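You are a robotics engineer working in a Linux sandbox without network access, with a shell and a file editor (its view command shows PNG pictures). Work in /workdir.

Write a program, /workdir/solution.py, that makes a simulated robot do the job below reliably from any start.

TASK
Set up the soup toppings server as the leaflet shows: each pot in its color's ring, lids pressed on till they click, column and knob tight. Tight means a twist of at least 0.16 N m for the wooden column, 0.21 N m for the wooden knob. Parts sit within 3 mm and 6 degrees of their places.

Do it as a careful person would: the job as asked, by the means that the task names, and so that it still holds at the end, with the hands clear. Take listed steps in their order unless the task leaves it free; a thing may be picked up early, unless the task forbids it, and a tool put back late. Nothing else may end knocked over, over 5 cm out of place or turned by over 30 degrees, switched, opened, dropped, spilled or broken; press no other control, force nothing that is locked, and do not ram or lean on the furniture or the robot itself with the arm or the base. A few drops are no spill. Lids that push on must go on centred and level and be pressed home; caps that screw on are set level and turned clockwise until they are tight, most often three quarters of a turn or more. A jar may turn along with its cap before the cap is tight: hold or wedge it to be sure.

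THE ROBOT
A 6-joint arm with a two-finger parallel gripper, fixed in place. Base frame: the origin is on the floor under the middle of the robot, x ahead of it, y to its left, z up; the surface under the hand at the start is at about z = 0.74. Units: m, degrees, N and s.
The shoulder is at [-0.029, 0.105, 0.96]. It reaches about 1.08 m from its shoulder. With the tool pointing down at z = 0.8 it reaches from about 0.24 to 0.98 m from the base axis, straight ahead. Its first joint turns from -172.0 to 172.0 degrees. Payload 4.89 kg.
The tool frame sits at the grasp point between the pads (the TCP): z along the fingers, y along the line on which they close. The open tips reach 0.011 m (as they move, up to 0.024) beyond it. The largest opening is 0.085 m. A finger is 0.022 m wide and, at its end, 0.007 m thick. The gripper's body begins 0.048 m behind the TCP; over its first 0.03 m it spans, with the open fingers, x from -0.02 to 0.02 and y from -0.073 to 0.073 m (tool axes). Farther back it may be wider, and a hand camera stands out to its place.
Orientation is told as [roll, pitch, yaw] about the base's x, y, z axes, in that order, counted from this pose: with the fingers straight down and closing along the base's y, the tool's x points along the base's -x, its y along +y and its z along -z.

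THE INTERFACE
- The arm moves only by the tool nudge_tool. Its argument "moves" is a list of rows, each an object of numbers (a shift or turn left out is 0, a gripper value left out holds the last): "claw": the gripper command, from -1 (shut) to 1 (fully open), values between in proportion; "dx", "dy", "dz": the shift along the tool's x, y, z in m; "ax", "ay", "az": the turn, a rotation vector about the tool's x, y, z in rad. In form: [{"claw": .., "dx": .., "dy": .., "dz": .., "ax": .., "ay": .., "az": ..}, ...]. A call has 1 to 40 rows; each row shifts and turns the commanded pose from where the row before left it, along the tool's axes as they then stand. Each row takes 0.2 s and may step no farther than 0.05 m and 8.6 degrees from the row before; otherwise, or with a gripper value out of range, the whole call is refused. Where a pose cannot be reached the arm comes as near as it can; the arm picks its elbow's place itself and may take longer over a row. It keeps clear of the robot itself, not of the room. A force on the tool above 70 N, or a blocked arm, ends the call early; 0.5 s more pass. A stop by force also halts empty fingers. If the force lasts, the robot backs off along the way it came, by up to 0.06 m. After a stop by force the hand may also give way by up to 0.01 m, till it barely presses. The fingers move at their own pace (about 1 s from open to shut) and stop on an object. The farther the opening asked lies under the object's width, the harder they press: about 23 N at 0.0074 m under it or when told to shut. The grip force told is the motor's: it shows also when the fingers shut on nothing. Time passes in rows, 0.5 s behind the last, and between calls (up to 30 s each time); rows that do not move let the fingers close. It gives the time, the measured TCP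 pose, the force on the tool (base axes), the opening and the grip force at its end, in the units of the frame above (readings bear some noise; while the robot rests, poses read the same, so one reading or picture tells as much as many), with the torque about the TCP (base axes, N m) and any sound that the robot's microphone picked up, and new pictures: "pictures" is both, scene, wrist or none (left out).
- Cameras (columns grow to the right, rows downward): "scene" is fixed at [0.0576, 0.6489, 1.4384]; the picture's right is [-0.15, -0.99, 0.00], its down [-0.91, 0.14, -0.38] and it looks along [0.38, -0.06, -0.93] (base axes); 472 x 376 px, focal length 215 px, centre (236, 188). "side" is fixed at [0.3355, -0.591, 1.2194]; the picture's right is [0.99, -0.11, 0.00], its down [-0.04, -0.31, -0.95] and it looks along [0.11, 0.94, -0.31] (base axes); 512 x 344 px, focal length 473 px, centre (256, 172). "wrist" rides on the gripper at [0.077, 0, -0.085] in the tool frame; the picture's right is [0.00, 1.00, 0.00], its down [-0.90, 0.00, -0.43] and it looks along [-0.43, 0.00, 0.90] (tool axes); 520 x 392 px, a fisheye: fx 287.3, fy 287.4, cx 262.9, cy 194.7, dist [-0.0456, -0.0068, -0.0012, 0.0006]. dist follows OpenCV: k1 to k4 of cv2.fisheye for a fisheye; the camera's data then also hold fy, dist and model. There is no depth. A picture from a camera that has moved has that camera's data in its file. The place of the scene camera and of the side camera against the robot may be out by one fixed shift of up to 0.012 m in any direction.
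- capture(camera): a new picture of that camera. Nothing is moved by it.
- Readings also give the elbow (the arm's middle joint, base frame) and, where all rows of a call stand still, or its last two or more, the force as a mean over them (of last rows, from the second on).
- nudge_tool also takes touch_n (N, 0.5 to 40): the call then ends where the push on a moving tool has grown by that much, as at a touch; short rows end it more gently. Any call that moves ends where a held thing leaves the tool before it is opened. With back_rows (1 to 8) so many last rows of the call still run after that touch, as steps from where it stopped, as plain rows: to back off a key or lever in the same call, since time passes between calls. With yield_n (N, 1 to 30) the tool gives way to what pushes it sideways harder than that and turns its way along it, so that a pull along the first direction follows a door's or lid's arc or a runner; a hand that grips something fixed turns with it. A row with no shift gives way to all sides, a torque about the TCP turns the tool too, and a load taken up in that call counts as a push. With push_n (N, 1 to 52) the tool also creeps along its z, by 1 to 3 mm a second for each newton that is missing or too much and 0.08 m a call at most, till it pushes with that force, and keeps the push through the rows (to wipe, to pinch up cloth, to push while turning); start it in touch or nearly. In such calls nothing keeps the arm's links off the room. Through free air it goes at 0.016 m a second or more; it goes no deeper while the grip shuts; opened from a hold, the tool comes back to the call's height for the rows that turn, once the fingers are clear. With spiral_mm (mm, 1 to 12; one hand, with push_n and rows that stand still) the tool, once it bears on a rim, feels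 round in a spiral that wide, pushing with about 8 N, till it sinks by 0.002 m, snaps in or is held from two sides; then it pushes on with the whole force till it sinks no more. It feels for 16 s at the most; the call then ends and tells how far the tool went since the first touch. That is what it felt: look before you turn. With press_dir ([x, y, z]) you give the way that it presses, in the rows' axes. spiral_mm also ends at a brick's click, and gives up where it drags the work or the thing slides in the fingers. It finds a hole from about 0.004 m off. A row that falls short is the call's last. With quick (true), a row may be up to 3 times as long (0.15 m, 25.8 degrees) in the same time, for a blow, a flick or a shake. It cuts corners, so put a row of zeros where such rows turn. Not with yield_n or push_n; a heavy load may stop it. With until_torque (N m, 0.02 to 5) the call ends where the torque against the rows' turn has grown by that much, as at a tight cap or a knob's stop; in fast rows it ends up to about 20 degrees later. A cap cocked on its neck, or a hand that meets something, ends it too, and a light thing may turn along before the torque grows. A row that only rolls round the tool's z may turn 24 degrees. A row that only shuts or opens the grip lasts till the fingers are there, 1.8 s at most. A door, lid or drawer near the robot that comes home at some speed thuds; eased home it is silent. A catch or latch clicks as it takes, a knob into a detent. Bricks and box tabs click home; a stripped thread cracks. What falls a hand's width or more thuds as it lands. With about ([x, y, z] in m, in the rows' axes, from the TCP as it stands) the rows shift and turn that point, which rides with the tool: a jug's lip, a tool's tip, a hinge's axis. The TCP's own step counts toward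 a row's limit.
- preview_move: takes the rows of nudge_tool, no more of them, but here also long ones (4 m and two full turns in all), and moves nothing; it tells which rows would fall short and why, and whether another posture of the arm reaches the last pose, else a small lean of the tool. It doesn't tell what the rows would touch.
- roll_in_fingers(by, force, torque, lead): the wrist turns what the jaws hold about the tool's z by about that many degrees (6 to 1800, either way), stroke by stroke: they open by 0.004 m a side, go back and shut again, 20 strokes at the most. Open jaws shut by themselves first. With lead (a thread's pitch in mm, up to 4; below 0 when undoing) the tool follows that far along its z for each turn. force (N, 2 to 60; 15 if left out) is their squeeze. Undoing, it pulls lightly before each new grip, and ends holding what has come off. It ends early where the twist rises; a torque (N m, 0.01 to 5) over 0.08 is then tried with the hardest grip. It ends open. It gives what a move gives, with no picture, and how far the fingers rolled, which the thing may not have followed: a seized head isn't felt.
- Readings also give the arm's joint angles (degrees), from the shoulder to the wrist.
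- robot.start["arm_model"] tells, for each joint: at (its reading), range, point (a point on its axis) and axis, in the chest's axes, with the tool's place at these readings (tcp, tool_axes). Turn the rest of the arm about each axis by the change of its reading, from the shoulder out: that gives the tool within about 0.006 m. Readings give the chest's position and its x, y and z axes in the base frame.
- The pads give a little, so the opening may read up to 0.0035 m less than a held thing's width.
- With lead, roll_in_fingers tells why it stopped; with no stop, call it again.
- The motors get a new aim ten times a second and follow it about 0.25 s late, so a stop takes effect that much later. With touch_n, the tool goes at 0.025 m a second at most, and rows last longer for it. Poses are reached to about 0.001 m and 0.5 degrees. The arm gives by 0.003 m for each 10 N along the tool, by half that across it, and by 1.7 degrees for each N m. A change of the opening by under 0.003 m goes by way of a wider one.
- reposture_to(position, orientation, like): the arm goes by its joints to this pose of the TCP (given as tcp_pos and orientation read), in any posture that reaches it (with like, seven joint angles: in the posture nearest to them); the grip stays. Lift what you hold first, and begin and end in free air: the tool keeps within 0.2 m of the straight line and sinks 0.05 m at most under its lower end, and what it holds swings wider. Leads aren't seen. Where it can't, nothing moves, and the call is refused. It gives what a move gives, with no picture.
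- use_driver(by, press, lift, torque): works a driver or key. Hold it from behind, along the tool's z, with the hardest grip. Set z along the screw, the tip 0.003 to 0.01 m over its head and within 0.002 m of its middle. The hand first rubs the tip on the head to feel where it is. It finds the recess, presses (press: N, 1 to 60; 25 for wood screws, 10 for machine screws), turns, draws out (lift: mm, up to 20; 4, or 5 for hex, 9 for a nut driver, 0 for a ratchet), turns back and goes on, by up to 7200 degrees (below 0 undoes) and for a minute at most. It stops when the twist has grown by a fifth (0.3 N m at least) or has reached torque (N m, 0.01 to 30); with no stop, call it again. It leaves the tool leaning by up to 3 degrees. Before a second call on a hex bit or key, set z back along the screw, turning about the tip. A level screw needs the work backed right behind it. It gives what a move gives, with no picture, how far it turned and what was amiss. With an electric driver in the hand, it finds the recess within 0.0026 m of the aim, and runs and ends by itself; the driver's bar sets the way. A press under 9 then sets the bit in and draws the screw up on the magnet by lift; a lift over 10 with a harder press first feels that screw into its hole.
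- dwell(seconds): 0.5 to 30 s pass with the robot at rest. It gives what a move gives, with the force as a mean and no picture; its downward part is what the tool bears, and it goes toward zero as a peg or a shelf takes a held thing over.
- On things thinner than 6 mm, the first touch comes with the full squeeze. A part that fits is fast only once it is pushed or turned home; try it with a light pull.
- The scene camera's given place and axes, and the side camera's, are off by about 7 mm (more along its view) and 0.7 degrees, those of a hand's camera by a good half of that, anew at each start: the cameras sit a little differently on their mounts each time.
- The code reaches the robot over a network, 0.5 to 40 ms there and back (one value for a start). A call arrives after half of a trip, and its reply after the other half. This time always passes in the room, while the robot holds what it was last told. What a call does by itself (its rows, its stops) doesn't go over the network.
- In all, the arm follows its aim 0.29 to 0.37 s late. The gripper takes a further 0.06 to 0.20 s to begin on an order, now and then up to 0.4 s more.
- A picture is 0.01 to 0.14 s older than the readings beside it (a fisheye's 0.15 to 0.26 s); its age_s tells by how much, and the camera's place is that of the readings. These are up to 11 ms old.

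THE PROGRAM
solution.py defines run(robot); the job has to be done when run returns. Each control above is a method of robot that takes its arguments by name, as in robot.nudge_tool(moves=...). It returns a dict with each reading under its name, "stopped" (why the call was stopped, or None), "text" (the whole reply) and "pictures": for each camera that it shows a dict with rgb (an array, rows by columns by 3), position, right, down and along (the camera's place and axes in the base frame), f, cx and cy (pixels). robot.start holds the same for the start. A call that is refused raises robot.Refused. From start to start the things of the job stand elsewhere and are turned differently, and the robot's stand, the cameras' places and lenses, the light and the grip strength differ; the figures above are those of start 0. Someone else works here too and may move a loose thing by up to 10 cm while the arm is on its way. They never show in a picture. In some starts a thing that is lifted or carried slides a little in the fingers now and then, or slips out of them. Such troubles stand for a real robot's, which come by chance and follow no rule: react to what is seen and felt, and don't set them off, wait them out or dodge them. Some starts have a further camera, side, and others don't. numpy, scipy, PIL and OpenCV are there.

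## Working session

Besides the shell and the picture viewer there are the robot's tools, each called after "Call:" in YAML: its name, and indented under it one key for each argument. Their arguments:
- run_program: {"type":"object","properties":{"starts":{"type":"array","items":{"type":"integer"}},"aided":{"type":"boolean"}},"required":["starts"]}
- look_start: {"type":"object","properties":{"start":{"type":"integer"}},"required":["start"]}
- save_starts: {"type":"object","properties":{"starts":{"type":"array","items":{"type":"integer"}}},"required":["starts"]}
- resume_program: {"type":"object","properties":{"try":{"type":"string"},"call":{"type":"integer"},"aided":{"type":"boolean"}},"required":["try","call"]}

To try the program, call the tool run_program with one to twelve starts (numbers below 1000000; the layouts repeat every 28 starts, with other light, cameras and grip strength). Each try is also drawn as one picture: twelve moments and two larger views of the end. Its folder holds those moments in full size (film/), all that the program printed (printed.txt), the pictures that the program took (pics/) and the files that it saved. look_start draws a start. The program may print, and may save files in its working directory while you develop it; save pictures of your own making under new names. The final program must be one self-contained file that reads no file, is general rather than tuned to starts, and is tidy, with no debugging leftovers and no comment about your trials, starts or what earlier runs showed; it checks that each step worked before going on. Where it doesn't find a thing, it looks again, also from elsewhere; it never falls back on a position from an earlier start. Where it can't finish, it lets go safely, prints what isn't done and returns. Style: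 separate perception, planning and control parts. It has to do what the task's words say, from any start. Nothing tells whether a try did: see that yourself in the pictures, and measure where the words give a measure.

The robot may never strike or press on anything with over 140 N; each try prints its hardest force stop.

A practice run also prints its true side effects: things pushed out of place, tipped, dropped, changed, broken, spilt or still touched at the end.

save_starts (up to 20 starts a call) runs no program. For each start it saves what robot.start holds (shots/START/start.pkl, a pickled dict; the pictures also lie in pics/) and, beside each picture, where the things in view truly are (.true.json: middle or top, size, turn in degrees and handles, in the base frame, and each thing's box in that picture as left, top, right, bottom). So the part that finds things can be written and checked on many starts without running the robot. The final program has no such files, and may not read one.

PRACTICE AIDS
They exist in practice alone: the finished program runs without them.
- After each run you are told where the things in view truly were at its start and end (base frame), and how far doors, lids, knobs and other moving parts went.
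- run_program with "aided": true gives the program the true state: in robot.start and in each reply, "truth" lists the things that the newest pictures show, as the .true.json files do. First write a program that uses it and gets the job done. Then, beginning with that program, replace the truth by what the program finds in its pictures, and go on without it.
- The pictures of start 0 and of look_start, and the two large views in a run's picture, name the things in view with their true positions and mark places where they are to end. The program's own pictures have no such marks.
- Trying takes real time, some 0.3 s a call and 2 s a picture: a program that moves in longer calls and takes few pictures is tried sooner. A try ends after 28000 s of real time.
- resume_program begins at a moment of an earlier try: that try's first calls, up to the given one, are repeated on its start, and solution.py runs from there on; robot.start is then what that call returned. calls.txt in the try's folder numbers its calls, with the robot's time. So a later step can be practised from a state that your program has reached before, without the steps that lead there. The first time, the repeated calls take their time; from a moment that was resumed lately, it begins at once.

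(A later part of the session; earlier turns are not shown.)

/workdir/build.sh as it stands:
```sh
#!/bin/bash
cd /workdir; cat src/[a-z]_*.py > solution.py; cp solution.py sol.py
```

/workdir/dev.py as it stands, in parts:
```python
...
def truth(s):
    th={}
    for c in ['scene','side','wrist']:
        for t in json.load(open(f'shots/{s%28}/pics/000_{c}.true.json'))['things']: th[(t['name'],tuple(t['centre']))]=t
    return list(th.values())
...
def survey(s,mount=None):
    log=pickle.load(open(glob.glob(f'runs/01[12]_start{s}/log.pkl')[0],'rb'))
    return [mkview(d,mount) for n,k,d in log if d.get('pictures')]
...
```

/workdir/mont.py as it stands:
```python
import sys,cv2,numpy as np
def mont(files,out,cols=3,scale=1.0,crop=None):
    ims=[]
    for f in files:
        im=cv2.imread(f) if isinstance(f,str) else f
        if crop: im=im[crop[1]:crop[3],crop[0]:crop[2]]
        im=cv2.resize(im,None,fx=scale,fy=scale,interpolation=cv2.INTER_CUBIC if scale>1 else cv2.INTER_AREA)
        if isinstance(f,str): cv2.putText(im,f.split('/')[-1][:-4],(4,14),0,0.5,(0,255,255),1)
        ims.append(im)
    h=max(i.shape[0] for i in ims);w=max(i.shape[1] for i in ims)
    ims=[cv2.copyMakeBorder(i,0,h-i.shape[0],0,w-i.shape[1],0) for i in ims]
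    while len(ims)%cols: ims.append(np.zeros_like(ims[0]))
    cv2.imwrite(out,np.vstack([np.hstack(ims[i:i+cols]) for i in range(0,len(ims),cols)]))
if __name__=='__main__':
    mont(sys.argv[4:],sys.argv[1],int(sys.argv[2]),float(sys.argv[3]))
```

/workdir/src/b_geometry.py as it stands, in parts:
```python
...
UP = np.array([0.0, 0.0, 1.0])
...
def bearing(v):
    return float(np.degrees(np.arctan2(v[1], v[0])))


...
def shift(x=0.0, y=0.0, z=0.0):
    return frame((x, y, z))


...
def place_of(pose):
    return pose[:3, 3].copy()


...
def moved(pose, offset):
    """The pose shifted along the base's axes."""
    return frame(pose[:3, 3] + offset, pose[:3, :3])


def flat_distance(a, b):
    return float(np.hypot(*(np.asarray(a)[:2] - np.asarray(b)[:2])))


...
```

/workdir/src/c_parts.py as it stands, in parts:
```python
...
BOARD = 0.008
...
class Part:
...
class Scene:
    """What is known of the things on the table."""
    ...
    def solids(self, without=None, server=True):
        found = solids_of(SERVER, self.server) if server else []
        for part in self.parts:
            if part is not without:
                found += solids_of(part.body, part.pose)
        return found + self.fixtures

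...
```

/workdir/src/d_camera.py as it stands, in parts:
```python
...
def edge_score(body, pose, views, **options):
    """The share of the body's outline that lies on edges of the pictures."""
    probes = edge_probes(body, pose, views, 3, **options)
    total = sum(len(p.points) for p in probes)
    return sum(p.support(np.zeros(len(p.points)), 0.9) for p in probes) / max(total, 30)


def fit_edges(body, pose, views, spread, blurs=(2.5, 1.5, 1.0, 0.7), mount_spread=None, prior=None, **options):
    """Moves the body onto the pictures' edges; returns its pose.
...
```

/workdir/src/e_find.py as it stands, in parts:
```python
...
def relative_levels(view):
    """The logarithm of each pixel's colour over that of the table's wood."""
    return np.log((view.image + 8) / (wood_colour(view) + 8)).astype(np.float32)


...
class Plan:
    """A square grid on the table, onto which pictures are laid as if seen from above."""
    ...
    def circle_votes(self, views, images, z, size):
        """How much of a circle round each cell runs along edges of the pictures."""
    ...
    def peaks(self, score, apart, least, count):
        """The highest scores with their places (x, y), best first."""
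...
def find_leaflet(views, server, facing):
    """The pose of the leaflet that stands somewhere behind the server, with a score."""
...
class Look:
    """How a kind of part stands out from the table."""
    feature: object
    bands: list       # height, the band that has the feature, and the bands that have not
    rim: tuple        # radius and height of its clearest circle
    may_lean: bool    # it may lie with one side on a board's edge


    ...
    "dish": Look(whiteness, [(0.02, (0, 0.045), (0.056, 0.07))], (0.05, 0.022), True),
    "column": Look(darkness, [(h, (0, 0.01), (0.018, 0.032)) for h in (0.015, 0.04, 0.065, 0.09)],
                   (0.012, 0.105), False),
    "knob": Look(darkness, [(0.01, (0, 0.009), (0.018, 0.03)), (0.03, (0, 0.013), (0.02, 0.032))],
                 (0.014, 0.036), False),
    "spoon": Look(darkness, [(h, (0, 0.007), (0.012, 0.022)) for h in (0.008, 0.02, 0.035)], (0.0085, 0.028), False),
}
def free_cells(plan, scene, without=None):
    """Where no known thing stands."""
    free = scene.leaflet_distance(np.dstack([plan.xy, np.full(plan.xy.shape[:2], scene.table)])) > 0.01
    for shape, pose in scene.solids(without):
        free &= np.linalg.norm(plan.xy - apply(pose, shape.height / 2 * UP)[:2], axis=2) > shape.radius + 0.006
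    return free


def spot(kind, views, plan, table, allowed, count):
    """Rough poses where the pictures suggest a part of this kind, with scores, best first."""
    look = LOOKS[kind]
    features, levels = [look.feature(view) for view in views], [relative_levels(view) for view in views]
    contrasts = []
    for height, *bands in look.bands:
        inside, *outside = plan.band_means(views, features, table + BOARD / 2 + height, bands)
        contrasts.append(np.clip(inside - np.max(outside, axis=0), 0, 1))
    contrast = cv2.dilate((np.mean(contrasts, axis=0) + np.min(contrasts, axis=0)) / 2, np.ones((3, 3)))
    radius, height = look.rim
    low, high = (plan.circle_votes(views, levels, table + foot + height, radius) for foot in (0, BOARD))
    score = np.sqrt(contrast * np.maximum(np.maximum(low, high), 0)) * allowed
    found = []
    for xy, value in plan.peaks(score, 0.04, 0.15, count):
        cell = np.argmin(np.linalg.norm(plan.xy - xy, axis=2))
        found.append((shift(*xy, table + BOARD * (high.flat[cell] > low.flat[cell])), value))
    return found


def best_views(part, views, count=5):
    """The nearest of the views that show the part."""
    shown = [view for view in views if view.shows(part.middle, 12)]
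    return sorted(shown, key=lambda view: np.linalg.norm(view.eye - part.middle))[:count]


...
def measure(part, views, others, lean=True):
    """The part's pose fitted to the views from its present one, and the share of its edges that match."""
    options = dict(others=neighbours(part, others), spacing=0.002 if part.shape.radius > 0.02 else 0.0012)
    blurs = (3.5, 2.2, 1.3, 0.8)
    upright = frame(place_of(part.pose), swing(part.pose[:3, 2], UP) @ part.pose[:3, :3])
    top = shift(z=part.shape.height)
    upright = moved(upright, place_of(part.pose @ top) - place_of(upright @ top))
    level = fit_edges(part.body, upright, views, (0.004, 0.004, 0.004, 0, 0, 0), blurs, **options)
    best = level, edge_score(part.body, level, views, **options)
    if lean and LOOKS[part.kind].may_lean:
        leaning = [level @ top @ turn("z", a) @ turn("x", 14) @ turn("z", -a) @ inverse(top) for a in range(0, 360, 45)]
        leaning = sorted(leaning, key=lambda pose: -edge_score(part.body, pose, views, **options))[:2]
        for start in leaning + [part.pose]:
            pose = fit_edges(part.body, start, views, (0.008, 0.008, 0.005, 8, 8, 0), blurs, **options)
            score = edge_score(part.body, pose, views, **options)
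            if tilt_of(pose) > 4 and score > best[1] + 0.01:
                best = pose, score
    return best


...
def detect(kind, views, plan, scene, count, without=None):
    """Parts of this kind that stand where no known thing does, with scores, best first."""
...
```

View /workdir/v/a.png

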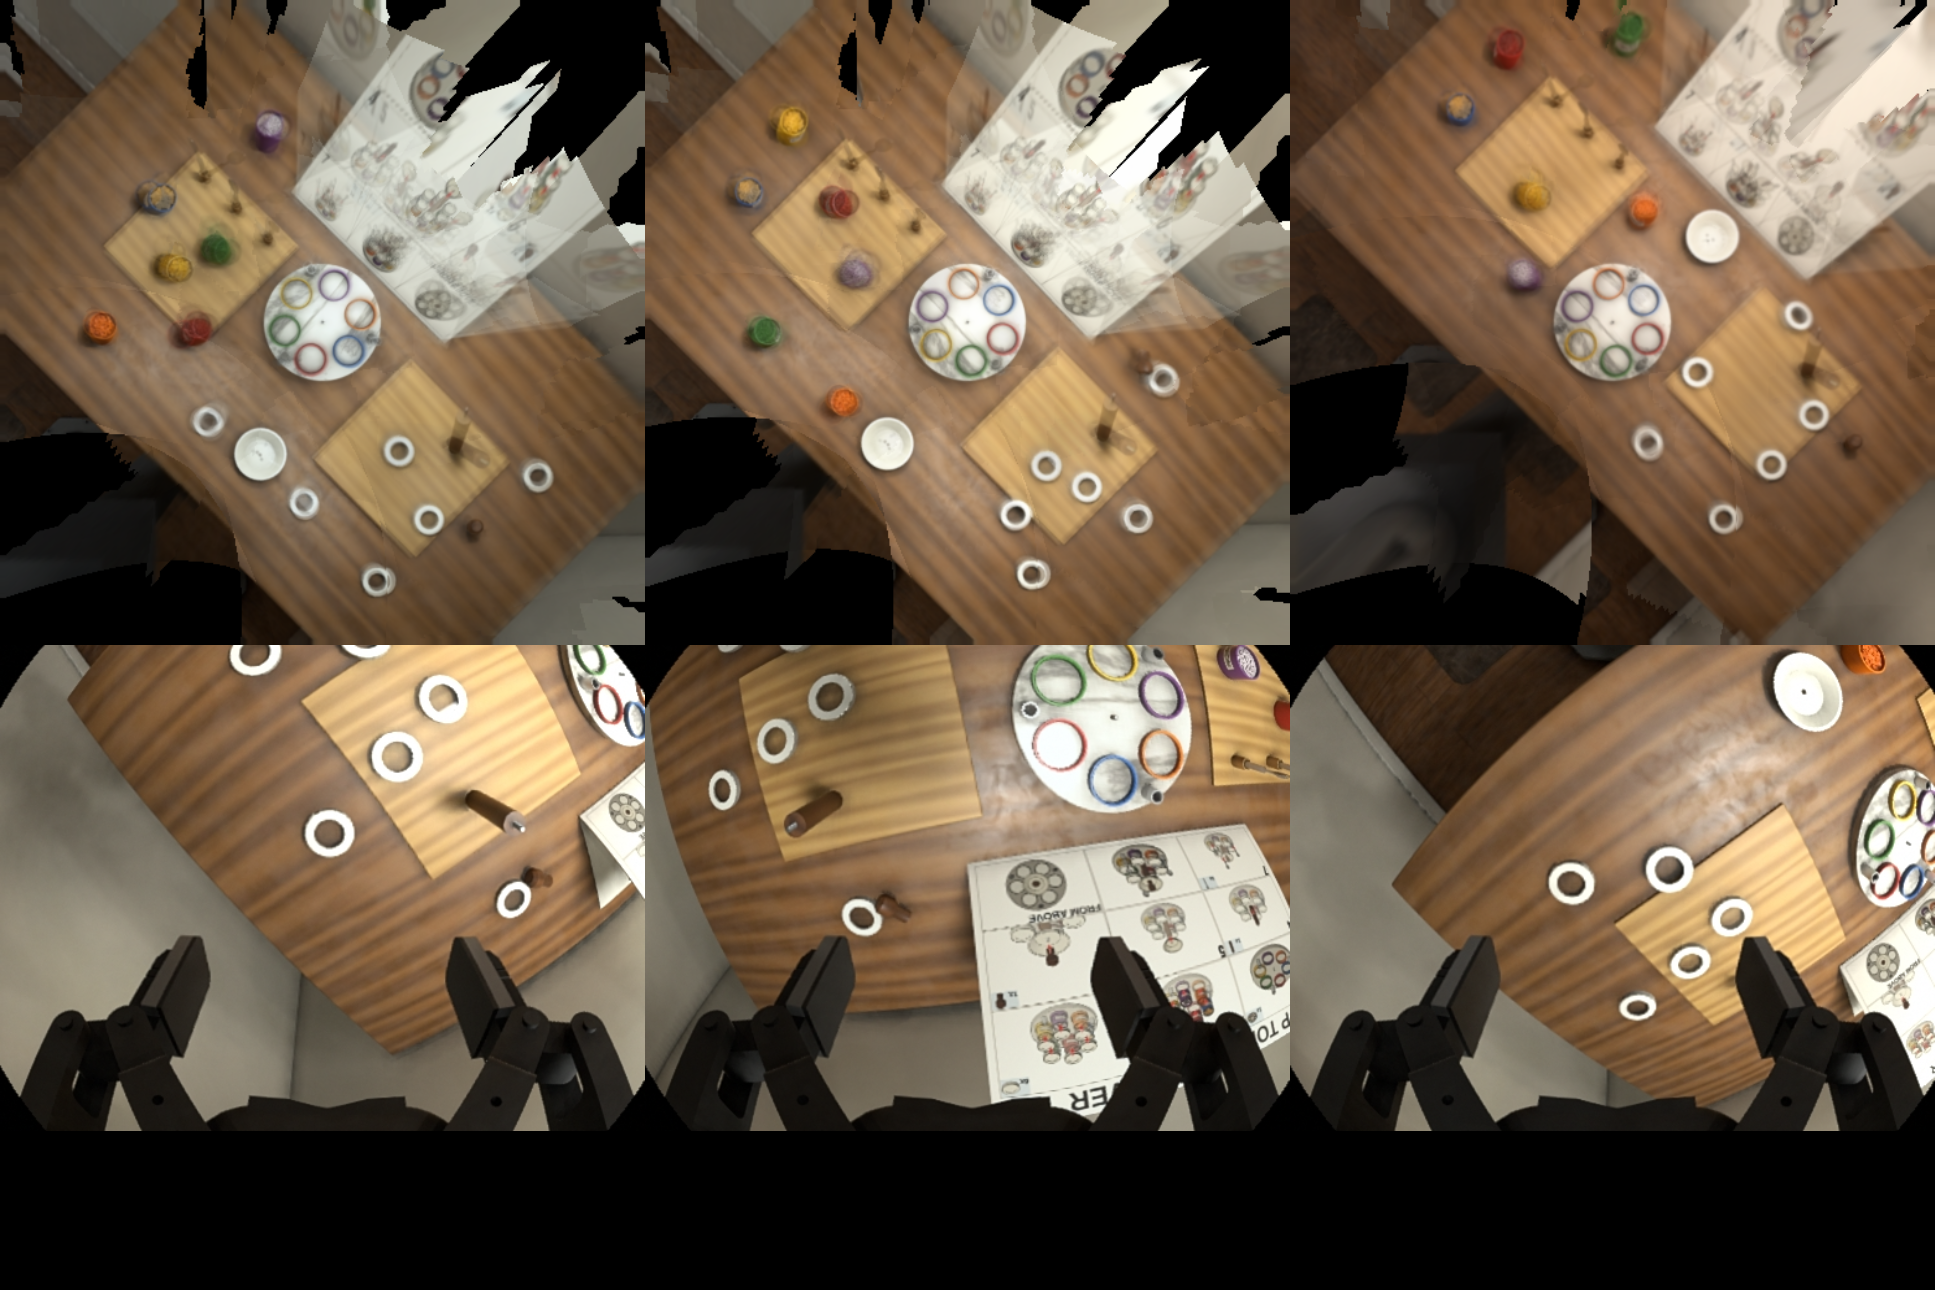

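```bash
cd /workdir; python3 - <<'E'
p='/workdir/src/e_find.py';s=open(p).read()
s=s.replace('''    contrast = cv2.dilate((np.mean(contrasts, axis=0) + np.min(contrasts, axis=0)) / 2, np.ones((3, 3)))
    radius, height = look.rim
    low, high = (plan.circle_votes(views, levels, table + foot + height, radius) for foot in (0, BOARD))
    score = np.sqrt(contrast * np.maximum(np.maximum(low, high), 0)) * allowed
    found = []
    for xy, value in plan.peaks(score, 0.04, 0.15, count):
        cell = np.argmin(np.linalg.norm(plan.xy - xy, axis=2))
        found.append((shift(*xy, table + BOARD * (high.flat[cell] > low.flat[cell])), value))
    return found
''','''    score = (np.mean(contrasts, axis=0) + np.min(contrasts, axis=0)) / 2
    if look.rim:
        levels = [relative_levels(view) for view in views]
        radius, height = look.rim
        votes = np.max([plan.circle_votes(views, levels, table + foot + height, radius) for foot in (0, BOARD)], axis=0)
        score = np.sqrt(cv2.dilate(score, np.ones((3, 3))) * np.maximum(votes, 0))
    return [(shift(*xy, table + BOARD / 2), value) for xy, value in plan.peaks(score * allowed, 0.03, 0.1, count)]
''')
s=s.replace('''    features, levels = [look.feature(view) for view in views], [relative_levels(view) for view in views]
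''','''    features = [look.feature(view) for view in views]
''')
s=s.replace('''for h in (0.015, 0.04, 0.065, 0.09)],
                   (0.012, 0.105), False),''','''for h in (0.015, 0.04, 0.065, 0.09)]),''')
s=s.replace('''(0.03, (0, 0.013), (0.02, 0.032))],
                 (0.014, 0.036), False),''','''(0.03, (0, 0.013), (0.02, 0.032))]),''')
s=s.replace('''for h in (0.008, 0.02, 0.035)], (0.0085, 0.028), False),''','''for h in (0.01, 0.022)]),''')
s=s.replace('''    rim: tuple        # radius and height of its clearest circle
    may_lean: bool    # it may lie with one side on a board's edge''','''    rim: tuple = ()           # radius and height of a clear circle
    may_lean: bool = False    # it may lie with one side on a board's edge''')
s=s.replace("    bands: list       # height","    bands: list               # height")
s=s.replace('''    level = fit_edges(part.body, upright, views, (0.004, 0.004, 0.004, 0, 0, 0), blurs, **options)
    best = level, edge_score(part.body, level, views, **options)
''','''    levels = [fit_edges(part.body, moved(upright, dz * UP), views, (0.004, 0.004, 0.004, 0, 0, 0), blurs, **options)
              for dz in (-BOARD / 2, BOARD / 2)]
    best = max(((pose, edge_score(part.body, pose, views, **options)) for pose in levels), key=lambda item: item[1])
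    level = best[0]
''')
open(p,'w').write(s)
E
./build.sh; cat > t_dark.py <<'E'
from dev import *
import time,sys,os
CAL=pickle.load(open('calib.pkl','rb'))
for s in eval(os.environ.get('S','SURV')):
    if s==15: continue
    S,m=CAL[s];V=survey(s,m);T=truth(s);t0=time.time()
    sc=Scene(S);b=bearing(place_of(S)-[.06,0,0])
    sc.leaflet,ls=find_leaflet(V[:8],S,b)
    plan=Plan(place_of(S),.72)
    for t in T:
        k=t['name'].split()[-1]
        if k in('pot','dish'): sc.parts.append(Part(k,shift(*t['centre'][:2],t['foot_top_z'][0])))
    for kind,n in (('lid',6),('column',1)): sc.parts+=[p for p,_ in detect(kind,V,plan,sc,n)]
    for kind in ('spoon','knob'):
        line=f'{s} {kind}:'
        for pose,st in spot(kind,V,plan,sc.table,free_cells(plan,sc),7):
            p=Part(kind,pose,in_holder=kind=='spoon');vs=best_views(p,V)
            if not vs: continue
            p.pose,mt=measure(p,vs,sc.solids())
            t=min(T,key=lambda t:flat_distance(t['centre'],p.middle));d=flat_distance(t['centre'],p.middle)
            tag=t['name'].split()[-1][0] if d<.02 else '?'
            line+=f" {tag}{st*100:.0f}/{mt*100:.0f}z{p.pose[2,3]*1000-740:.0f}n{len(vs)}"+(f'{place_of(p.pose)[:2].round(2)}' if tag=='?' and mt>.3 else '')
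        print(line,flush=True)
E
(S='[1,2,3,4,5,6,7,8]' python3 - < t_dark.py > v/o1.txt &  S='[9,10,11,12,16,19,21]' python3 - < t_dark.py > v/o2.txt; wait); cat v/o1.txt v/o2.txt
```

```text
1 spoon: s63/59z8n5 s58/58z8n3 s57/55z8n5 ?56/21z2n3 ?55/8z9n1
1 knob: ?74/24z-17n5 ?60/10z0n1 ?51/19z-24n5 ?51/14z0n2 ?50/20z-28n3 ?49/9z-4n2
2 spoon: s60/63z8n5 ?56/9z-4n3 s52/53z8n5 ?51/19z4n5 s49/57z8n3
2 knob: ?71/23z-17n5 s44/20z9n5 ?43/19z-13n1 s43/23z10n5 ?42/10z-6n2 ?40/7z-1n2
3 spoon: ?75/15z8n1 s58/42z8n5 ?52/19z8n5 s50/37z9n3 s49/38z9n4 ?46/16z5n5 ?45/4z-4n5
3 knob: ?70/10z1n2 ?69/21z-18n5 ?46/9z-3n2 ?44/29z-1n5 ?43/7z-8n2 s41/19z-16n4 ?40/11z-8n2
4 spoon: s58/56z7n5 ?58/21z9n5 ?53/7z11n1 s50/49z8n5 s49/48z7n3
4 knob: ?54/45z-1n5[0.86 0.35] ?49/6z0n1 ?49/10z7n4 ?47/20z-0n1 ?46/10z8n1
5 spoon: s62/54z8n5 s56/43z8n2 ?54/5z7n1 s53/45z9n5 ?52/19z10n5 ?50/19z-21n5
5 knob: ?67/22z-18n5 ?56/15z-1n1 ?51/41z-1n5[0.87 0.36] ?50/22z-0n1 ?48/7z-4n3 s47/18z9n5
6 spoon: ?80/6z2n1 s59/65z7n5 s59/48z8n3 ?59/21z-16n5 s57/62z8n5
6 knob: ?91/11z1n1 ?86/11z3n2 ?73/22z-17n5 ?60/16z-0n1 ?59/11z4n1 ?53/11z-1n2 ?52/8z6n2
7 spoon: s68/63z8n5 s62/50z9n4 s62/46z9n5 ?61/16z6n1 ?56/4z-0n1
7 knob: ?70/23z-19n5 ?63/11z-0n2 ?62/7z1n3 ?59/11z0n1 ?54/10z0n1 ?54/53z7n5[0.76 0.35]
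8 spoon: s64/52z8n5 s55/45z8n5 s55/39z8n3 p55/19z11n5
8 knob: ?66/12z-2n1 ?60/21z-18n5 ?57/11z0n2 ?51/10z-10n1 ?50/19z8n1 ?49/18z-17n5
9 spoon: s65/48z9n5 s63/42z10n5 ?62/15z0n1 ?58/9z1n2 ?57/19z10n5
9 knob: ?86/7z1n1 ?71/10z5n1 ?71/21z-17n5 ?67/10z-22n2 ?67/8z-3n2 ?60/7z-4n2 ?59/8z-2n4
10 spoon: s67/50z9n5 s65/44z10n5 ?64/4z1n3 s61/41z10n4 ?59/21z8n5 ?56/18z17n4 ?48/5z3n1
10 knob: ?73/22z-18n5 ?67/5z-0n3 ?60/36z7n4[0.9  0.26] ?55/8z-0n3 ?52/9z0n3 s48/22z11n5 ?48/11z3n2
11 spoon: ?100/6z0n1 ?84/6z1n1 s67/56z8n5 s58/48z9n5 s57/40z9n4 ?57/16z-13n5
11 knob: ?100/7z-2n3 ?94/10z-2n2 ?72/22z-18n5 ?61/7z-2n2 ?57/13z-1n2 ?56/8z-2n2
12 spoon: s58/47z8n5 s58/59z8n5 s49/37z8n5 ?47/18z3n2 ?47/12z7n5 ?44/23z24n1
12 knob: ?47/13z-12n2 s43/18z11n5 s40/21z9n5 ?38/17z26n5 s37/19z-14n5
16 spoon: ?100/13z22n1 s64/55z8n5 s62/49z8n5 ?56/34z10n1[1.09 0.6 ] s56/42z9n3 ?54/15z19n5
16 knob: ?100/6z1n3 ?64/23z-18n5 ?57/55z7n5[0.61 0.27] ?48/14z-2n2 s48/22z7n5 ?48/24z-16n5
19 spoon: s62/65z8n5 s57/55z8n5 s56/54z8n4 ?48/9z1n1 p46/27z13n5
19 knob: ?47/15z-20n5 s46/24z10n5 s46/23z14n5 s45/25z9n5 ?43/8z7n2 ?40/9z6n1
21 spoon: s70/59z8n5 s62/58z9n5 s61/41z10n2 ?57/25z11n3 ?54/12z11n1
21 knob: ?58/17z-16n5 ?55/44z0n3[1.04 0.27] s52/18z14n5 ?48/22z-16n5 s46/19z-17n5 s45/24z9n5
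```

```bash
cd /workdir && ls && wc -l src/* && cat build.sh exp.sh exp_head.py && cat src/a_head.py src/b_geometry.py src/c_parts.py
```

```text
build.sh
calib.pkl
det.py
dev.py
devlib.py
e1.py
e2.py
e3.py
e4.py
e5.py
e6.py
e7.py
exp.sh
exp_head.py
geo.py
hand.py
mont.py
pics
runs
shots
sol.py
solution.py
src
start0
t_dark.py
t_surv.py
v
   20 src/a_head.py
  162 src/b_geometry.py
  112 src/c_parts.py
  239 src/d_camera.py
  319 src/e_find.py
   61 src/g_kinematics.py
   85 src/i_control.py
  998 total
#!/bin/bash
cd /workdir; cat src/[a-z]_*.py > solution.py; cp solution.py sol.py
#!/bin/bash
cd /workdir; ./build.sh; cat exp_head.py $1 >> solution.py

import pickle
class LogRobot:
    def __init__(s,r): s.r=r; s.start=r.start; s.Refused=r.Refused; s.log=[]; s.n=0
    def __getattr__(s,name):
        def f(**kw):
            d=getattr(s.r,name)(**kw); s.n+=1
            s.log.append((name,kw,d))
            if name not in('capture','preview_move') and not globals().get('QUIET'):
                std=('t:','tcp_pos','orientation','force','mean force','ft_torque','gripper_w','grasp_f','joint','elbow','chest')
                extra=[l for l in d['text'].split('\n') if not l.startswith(std) and not l.startswith('stopped in row')]
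                o={k:v for k,v in kw.items() if k not in('moves','pictures')}
                print(f"#{s.n} t{d['t']} {name[:5]} {o if o else ''} {d['tcp_pos']} {d['orientation']} F{d.get('mean force',d['force'])} T{d['ft_torque']} w{d['gripper_width']} g{d['grasp_force']}",'PIC' if d.get('pictures') else '',(d['stopped'] or '').split(';')[0].replace('the force on the tool changed by as much as was asked','touch'),extra or '')
            return d
        return f
def run(robot):
    r=LogRobot(robot)
    if 'arm_model' not in r.start: r.start=dict(r.start,arm_model=ARM_MODEL)
    try: experiment(r)
    finally: pickle.dump(r.log,open('log.pkl','wb'))

ARM_MODEL={'at': [40.23, -14.47, 0.0, 115.15, 100.6, 89.96, 40.2], 'range': [[-170.0, 170.0], [-95.0, 112.0], [0.0, 0.0], [2.0, 164.0], [-66.0, 273.0], [-170.0, 170.0], [-175.0, 175.0]], 'point': [[0.06, 0.0, 0.0], [-0.0291, 0.1054, 0.0], [-0.0291, 0.1054, 0.0], [-0.0256, -0.0632, 0.4115], [0.2685, 0.1856, 0.3388], [0.1865, 0.2825, 0.3388], [0.2627, 0.3471, 0.2387]], 'axis': [[0.0, 0.0, 1.0], [-0.6459, 0.7634, 0.0], [0.0, 0.0, 0.0], [-0.6459, 0.7634, 0.0], [0.6459, -0.7634, 0.0], [-0.7634, -0.6459, 0.0016], [-0.0016, -0.0005, -1.0]], 'slides': [False, False, False, False, False, False, False], 'tcp': [0.2624, 0.347, 0.0966], 'tool_axes': [[-1.0, -0.0005, 0.0016], [-0.0005, 1.0, -0.0005], [-0.0016, -0.0005, -1.0]]}
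"""Assembles the soup toppings server in the leaflet's order.

Parts of this file:
  geometry     poses and the shapes of the parts
  perception   finding and measuring the parts in the pictures
  planning     grasps, view points and clearances
  control      arm and gripper moves
  task         the assembly steps, each with its checks

Lengths are in metres, angles in degrees, poses are 4 x 4 matrices in the base frame.
"""
import dataclasses
import functools
import itertools

import cv2
import numpy as np
from scipy.optimize import linear_sum_assignment
from scipy.spatial.transform import Rotation


# ======================================================================================
# Geometry
# ======================================================================================

UP = np.array([0.0, 0.0, 1.0])


def unit(v):
    v = np.asarray(v, float)
    return v / np.maximum(np.linalg.norm(v, axis=-1, keepdims=True), 1e-12)


def wrap(angle, period=360.0):
    return (angle + period / 2) % period - period / 2


def heading(angle):
    return np.array([np.cos(np.radians(angle)), np.sin(np.radians(angle)), 0.0])


def bearing(v):
    return float(np.degrees(np.arctan2(v[1], v[0])))


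def angle_between(a, b):
    return float(np.degrees(np.arccos(np.clip(unit(a) @ unit(b), -1, 1))))


def frame(position=(0, 0, 0), axes=None):
    pose = np.eye(4)
    pose[:3, 3] = position
    if axes is not None:
        pose[:3, :3] = axes
    return pose


def shift(x=0.0, y=0.0, z=0.0):
    return frame((x, y, z))


def turn(axis, angle):
    return frame(axes=Rotation.from_euler(axis, angle, degrees=True).as_matrix())


def swing(a, b):
    """The smallest rotation matrix that takes direction a to direction b."""
    return Rotation.from_rotvec(unit(np.cross(a, b)) * np.radians(angle_between(a, b))).as_matrix()


def inverse(pose):
    return frame(-pose[:3, :3].T @ pose[:3, 3], pose[:3, :3].T)


def apply(pose, points):
    return np.asarray(points, float) @ pose[:3, :3].T + pose[:3, 3]


def place_of(pose):
    return pose[:3, 3].copy()


def tilt_of(pose):
    return angle_between(pose[:3, 2], UP)


def yaw_of(pose):
    return bearing(pose[:3, 0])


def moved(pose, offset):
    """The pose shifted along the base's axes."""
    return frame(pose[:3, 3] + offset, pose[:3, :3])


def flat_distance(a, b):
    return float(np.hypot(*(np.asarray(a)[:2] - np.asarray(b)[:2])))


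class Shape:
    """A solid of revolution, given by its outline (radius, height) in millimetres.

    rims are the outline's corners that show as circles; sides are the outline's
    segments that show as silhouettes. Both default to all of them.
    """

    CELL = 0.00025
    MARGIN = 0.1

    def __init__(self, outline, rims=None, sides=None):
        self.outline = np.array(outline, float) / 1000
        count = len(outline)
        self.rims = [i for i in range(count) if outline[i][0] > 0] if rims is None else rims
        rising = [i for i in range(count - 1) if outline[i + 1][1] > outline[i][1] and outline[i][0] > 0]
        self.sides = rising if sides is None else sides
        self.radius, self.height = self.outline.max(axis=0)
        self.foot = self.outline[:, 1].min()
        cells = (self.outline - (0, self.foot - self.MARGIN)) / self.CELL
        air = np.ones((cells.max(axis=0) + self.MARGIN / self.CELL)[::-1].astype(int), np.uint8)
        cv2.fillPoly(air, [np.round(cells * 16).astype(np.int32)], 0, shift=4)
        self.field = cv2.distanceTransform(air, cv2.DIST_L2, cv2.DIST_MASK_PRECISE) * self.CELL

    def distance(self, points):
        """How far points in the solid's own frame are from it: 0 inside, MARGIN or more if far."""
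        r = (np.hypot(points[..., 0], points[..., 1]) / self.CELL + 0.5).astype(int)
        h = ((points[..., 2] - self.foot + self.MARGIN) / self.CELL + 0.5).astype(int)
        rows, cols = self.field.shape
        return self.field[np.clip(h, 0, rows - 1), np.minimum(r, cols - 1)]

    def hides(self, points, eye):
        """Which points the solid hides from the eye (all in the solid's own frame)."""
        rays = unit(eye - points)
        middle = np.array([0, 0, (self.height + self.foot) / 2])
        reach = np.hypot(self.radius, self.height - middle[2])
        along = np.sum((middle - points) * rays, axis=1)
        half = np.sqrt(np.maximum(reach ** 2 - np.sum((middle - points) ** 2, axis=1) + along ** 2, 0))
        near = (half > 0) & (along + half > 0)
        start = np.maximum(along - half, 0)[near, None]
        steps = start + ((along + half)[near, None] - start) * np.linspace(0, 1, 48) ** 1.4
        hidden = np.zeros(len(points), bool)
        hidden[near] = self.distance(points[near, None] + steps[..., None] * rays[near, None]).min(axis=1) == 0
        return hidden

    def edges(self, eye, spacing):
        """Points on the edges as seen from the eye, with their tangents and outward directions."""
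        found = []
        for i in self.rims:
            r, h = self.outline[i]
            a = np.linspace(0, 2 * np.pi, max(12, int(2 * np.pi * r / spacing)), endpoint=False)
            radial = np.c_[np.cos(a), np.sin(a), 0 * a]
            before = unit(self.outline[i] - self.outline[i - 1])
            after = unit(self.outline[(i + 1) % len(self.outline)] - self.outline[i])
            out_h, out_r = unit(before + after) * (-1, 1)
            found.append((r * radial + h * UP, np.cross(UP, radial), out_r * radial + abs(out_h) * UP))
        for i in self.sides:
            (r0, h0), (r1, h1) = self.outline[i], self.outline[i + 1]
            slope = (r1 - r0) / (h1 - h0)
            cosine = (r0 + slope * (eye[2] - h0)) / max(np.hypot(eye[0], eye[1]), 1e-9)
            count = int(np.hypot(r1 - r0, h1 - h0) / spacing)
            if abs(cosine) > 0.95 or count < 1:
                continue
            h = h0 + (h1 - h0) * (np.arange(count)[:, None] + 0.5) / count
            for sign in (-1, 1):
                radial = heading(bearing(eye) + sign * np.degrees(np.arccos(cosine)))
                ones = np.ones((count, 1))
                found.append(((r0 + slope * (h - h0)) * radial + h * UP,
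                              ones * unit(slope * radial + UP), ones * unit(radial - slope * UP)))
        return [np.concatenate(column) for column in zip(*found)]



def tube(inner, outer, height, **options):
    return Shape([(inner, 0), (outer, 0), (outer, height), (inner, height)], **options)


def body_of(shape):
    """A body is a list of shapes, each with its pose in the body."""
    return [(shape, np.eye(4))]


def solids_of(body, pose):
    return [(shape, pose @ local) for shape, local in body]


# ======================================================================================
# The parts and the scene
# ======================================================================================

# The server's frame lies in the middle of its top, with x toward the yellow ring.
# In the leaflet the pots' labels face its -y, and the spoons' bowls spread along its x.
TABLE_GUESS = 0.74
BOARD = 0.008
SLAB_HEIGHT = 0.022
SLAB = Shape([(0, -22), (113, -22), (113, -1), (112.2, 0), (0, 0)], rims=[3], sides=[])
STUD = Shape([(0, 0), (2.5, 0), (2.5, 10), (0, 10)], rims=[], sides=[])
RING = tube(26, 29.3, 10)
SOCKET = tube(6.2, 8.5, 28, rims=[2, 3])
RING_PLACES = [shift(*0.0732 * heading(60 * i)) for i in range(6)]
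SOCKET_PLACES = [shift(*0.0982 * heading(90 + 120 * i)) for i in range(3)]
SERVER = body_of(SLAB) + body_of(STUD) + [(RING, p) for p in RING_PLACES] + [(SOCKET, p) for p in SOCKET_PLACES]
HUES = {"yellow": 42, "green": 112, "red": 359, "blue": 216, "orange": 22, "purple": 288}

# Each part's frame lies in the middle of its foot.
SHAPES = {
    "pot": Shape([(0, 0), (25, 0), (25, 47), (22.6, 48), (22.6, 42), (0, 42)], rims=[1, 2, 3], sides=[1]),
    "lid": Shape([(26, 0), (29.3, 0), (29.3, 10), (28.6, 11.3), (17.7, 11.3), (17.7, 9.5), (26, 9.5)], rims=[1, 3, 4]),
    "column": Shape([(0, 0), (12, 0), (12, 105), (2.5, 105), (2.5, 121), (0, 121)], rims=[1, 2, 4]),
    "dish": Shape([(3.3, 0), (34, 0), (50, 22), (46, 22), (30, 4), (3.3, 4)], rims=[2, 3, 4, 5], sides=[]),
    "knob": Shape([(0, 0), (9, 0), (9, 20), (14, 27), (14, 41), (9, 46), (0, 46)], rims=[1, 3, 4, 5]),
    "spoon": Shape([(0, 0), (4.4, 0), (4.4, 66), (2, 68), (2, 84), (11.5, 93), (11.5, 106), (0, 115)],
                   rims=[1], sides=[1, 3]),
}
COUNTS = {"pot": 6, "lid": 6, "dish": 1, "column": 1, "spoon": 3, "knob": 1}
HOLDER = tube(6.3, 8.8, 28, rims=[1, 2, 3], sides=[1])
LABEL_ARC = 118.0

# The leaflet's frame lies in the middle of its lower edge, with x pointing behind it.
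LEAFLET_WIDTH, LEAFLET_LENGTH = 0.42, 0.305
LEAFLET_SLOPE = turn("y", 29.0)[:3, 2]


@dataclasses.dataclass(eq=False)
class Part:
    kind: str
    pose: np.ndarray
    colour: str = ""
    views: list = dataclasses.field(default_factory=list)
    in_holder: bool = False
    placed: bool = False

    @property
    def name(self):
        return f"{self.colour} {self.kind}".strip()

    @property
    def shape(self):
        return SHAPES[self.kind]

    @property
    def body(self):
        return body_of(self.shape) + (body_of(HOLDER) if self.in_holder else [])

    @property
    def middle(self):
        return apply(self.pose, self.shape.height / 2 * UP)


@dataclasses.dataclass
class Scene:
    """What is known of the things on the table."""
    server: np.ndarray
    leaflet: np.ndarray = None
    parts: list = dataclasses.field(default_factory=list)
    fixtures: list = dataclasses.field(default_factory=list)

    @property
    def table(self):
        return self.server[2, 3] - SLAB_HEIGHT

    def all_of(self, kind):
        return [part for part in self.parts if part.kind == kind]

    def solids(self, without=None, server=True):
        found = solids_of(SERVER, self.server) if server else []
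        for part in self.parts:
            if part is not without:
                found += solids_of(part.body, part.pose)
        return found + self.fixtures

    def leaflet_distance(self, points):
        """How far points are from the leaflet, which stands like a tent."""
        if self.leaflet is None:
            return np.full(points.shape[:-1], np.inf)
        x, y, z = np.moveaxis(apply(inverse(self.leaflet), points), -1, 0)
        back, _, top = LEAFLET_LENGTH * LEAFLET_SLOPE
        face = (np.abs(x - back) - back) * LEAFLET_SLOPE[2] + z * LEAFLET_SLOPE[0]
        return np.hypot(np.maximum(np.maximum(face, z - top), 0), np.maximum(np.abs(y) - LEAFLET_WIDTH / 2, 0))


def fingertip_reach(opening):
    """How far the fingertips stand beyond the TCP; they advance as the linkage closes."""
    return float(np.interp(opening, [0, 0.024, 0.049, 0.058, 0.07, 0.085],
                           [0.0243, 0.0240, 0.0212, 0.0193, 0.0162, 0.0108]))


def gripper_boxes(opening):
    """Boxes (low corner, high corner) in the tool frame that cover what the gripper hides."""
    half, tip = opening / 2, fingertip_reach(opening)
    boxes = [((-0.038, -0.04, -0.14), (0.038, 0.04, -0.095)), ((-0.021, -0.073, -0.095), (0.021, 0.073, -0.05))]
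    for y0, y1, x, z0, z1 in ((half + 0.0005, half + 0.009, 0.012, tip - 0.04, tip + 0.001),
                              (half + 0.002, half + 0.016, 0.012, tip - 0.04, tip - 0.006),
                              (half * 0.7, half + 0.033, 0.017, -0.06, tip - 0.038)):
        boxes += [((-x, y0, z0), (x, y1, z1)), ((-x, -y1, z0), (x, -y0, z1))]
    return np.array(boxes)
```

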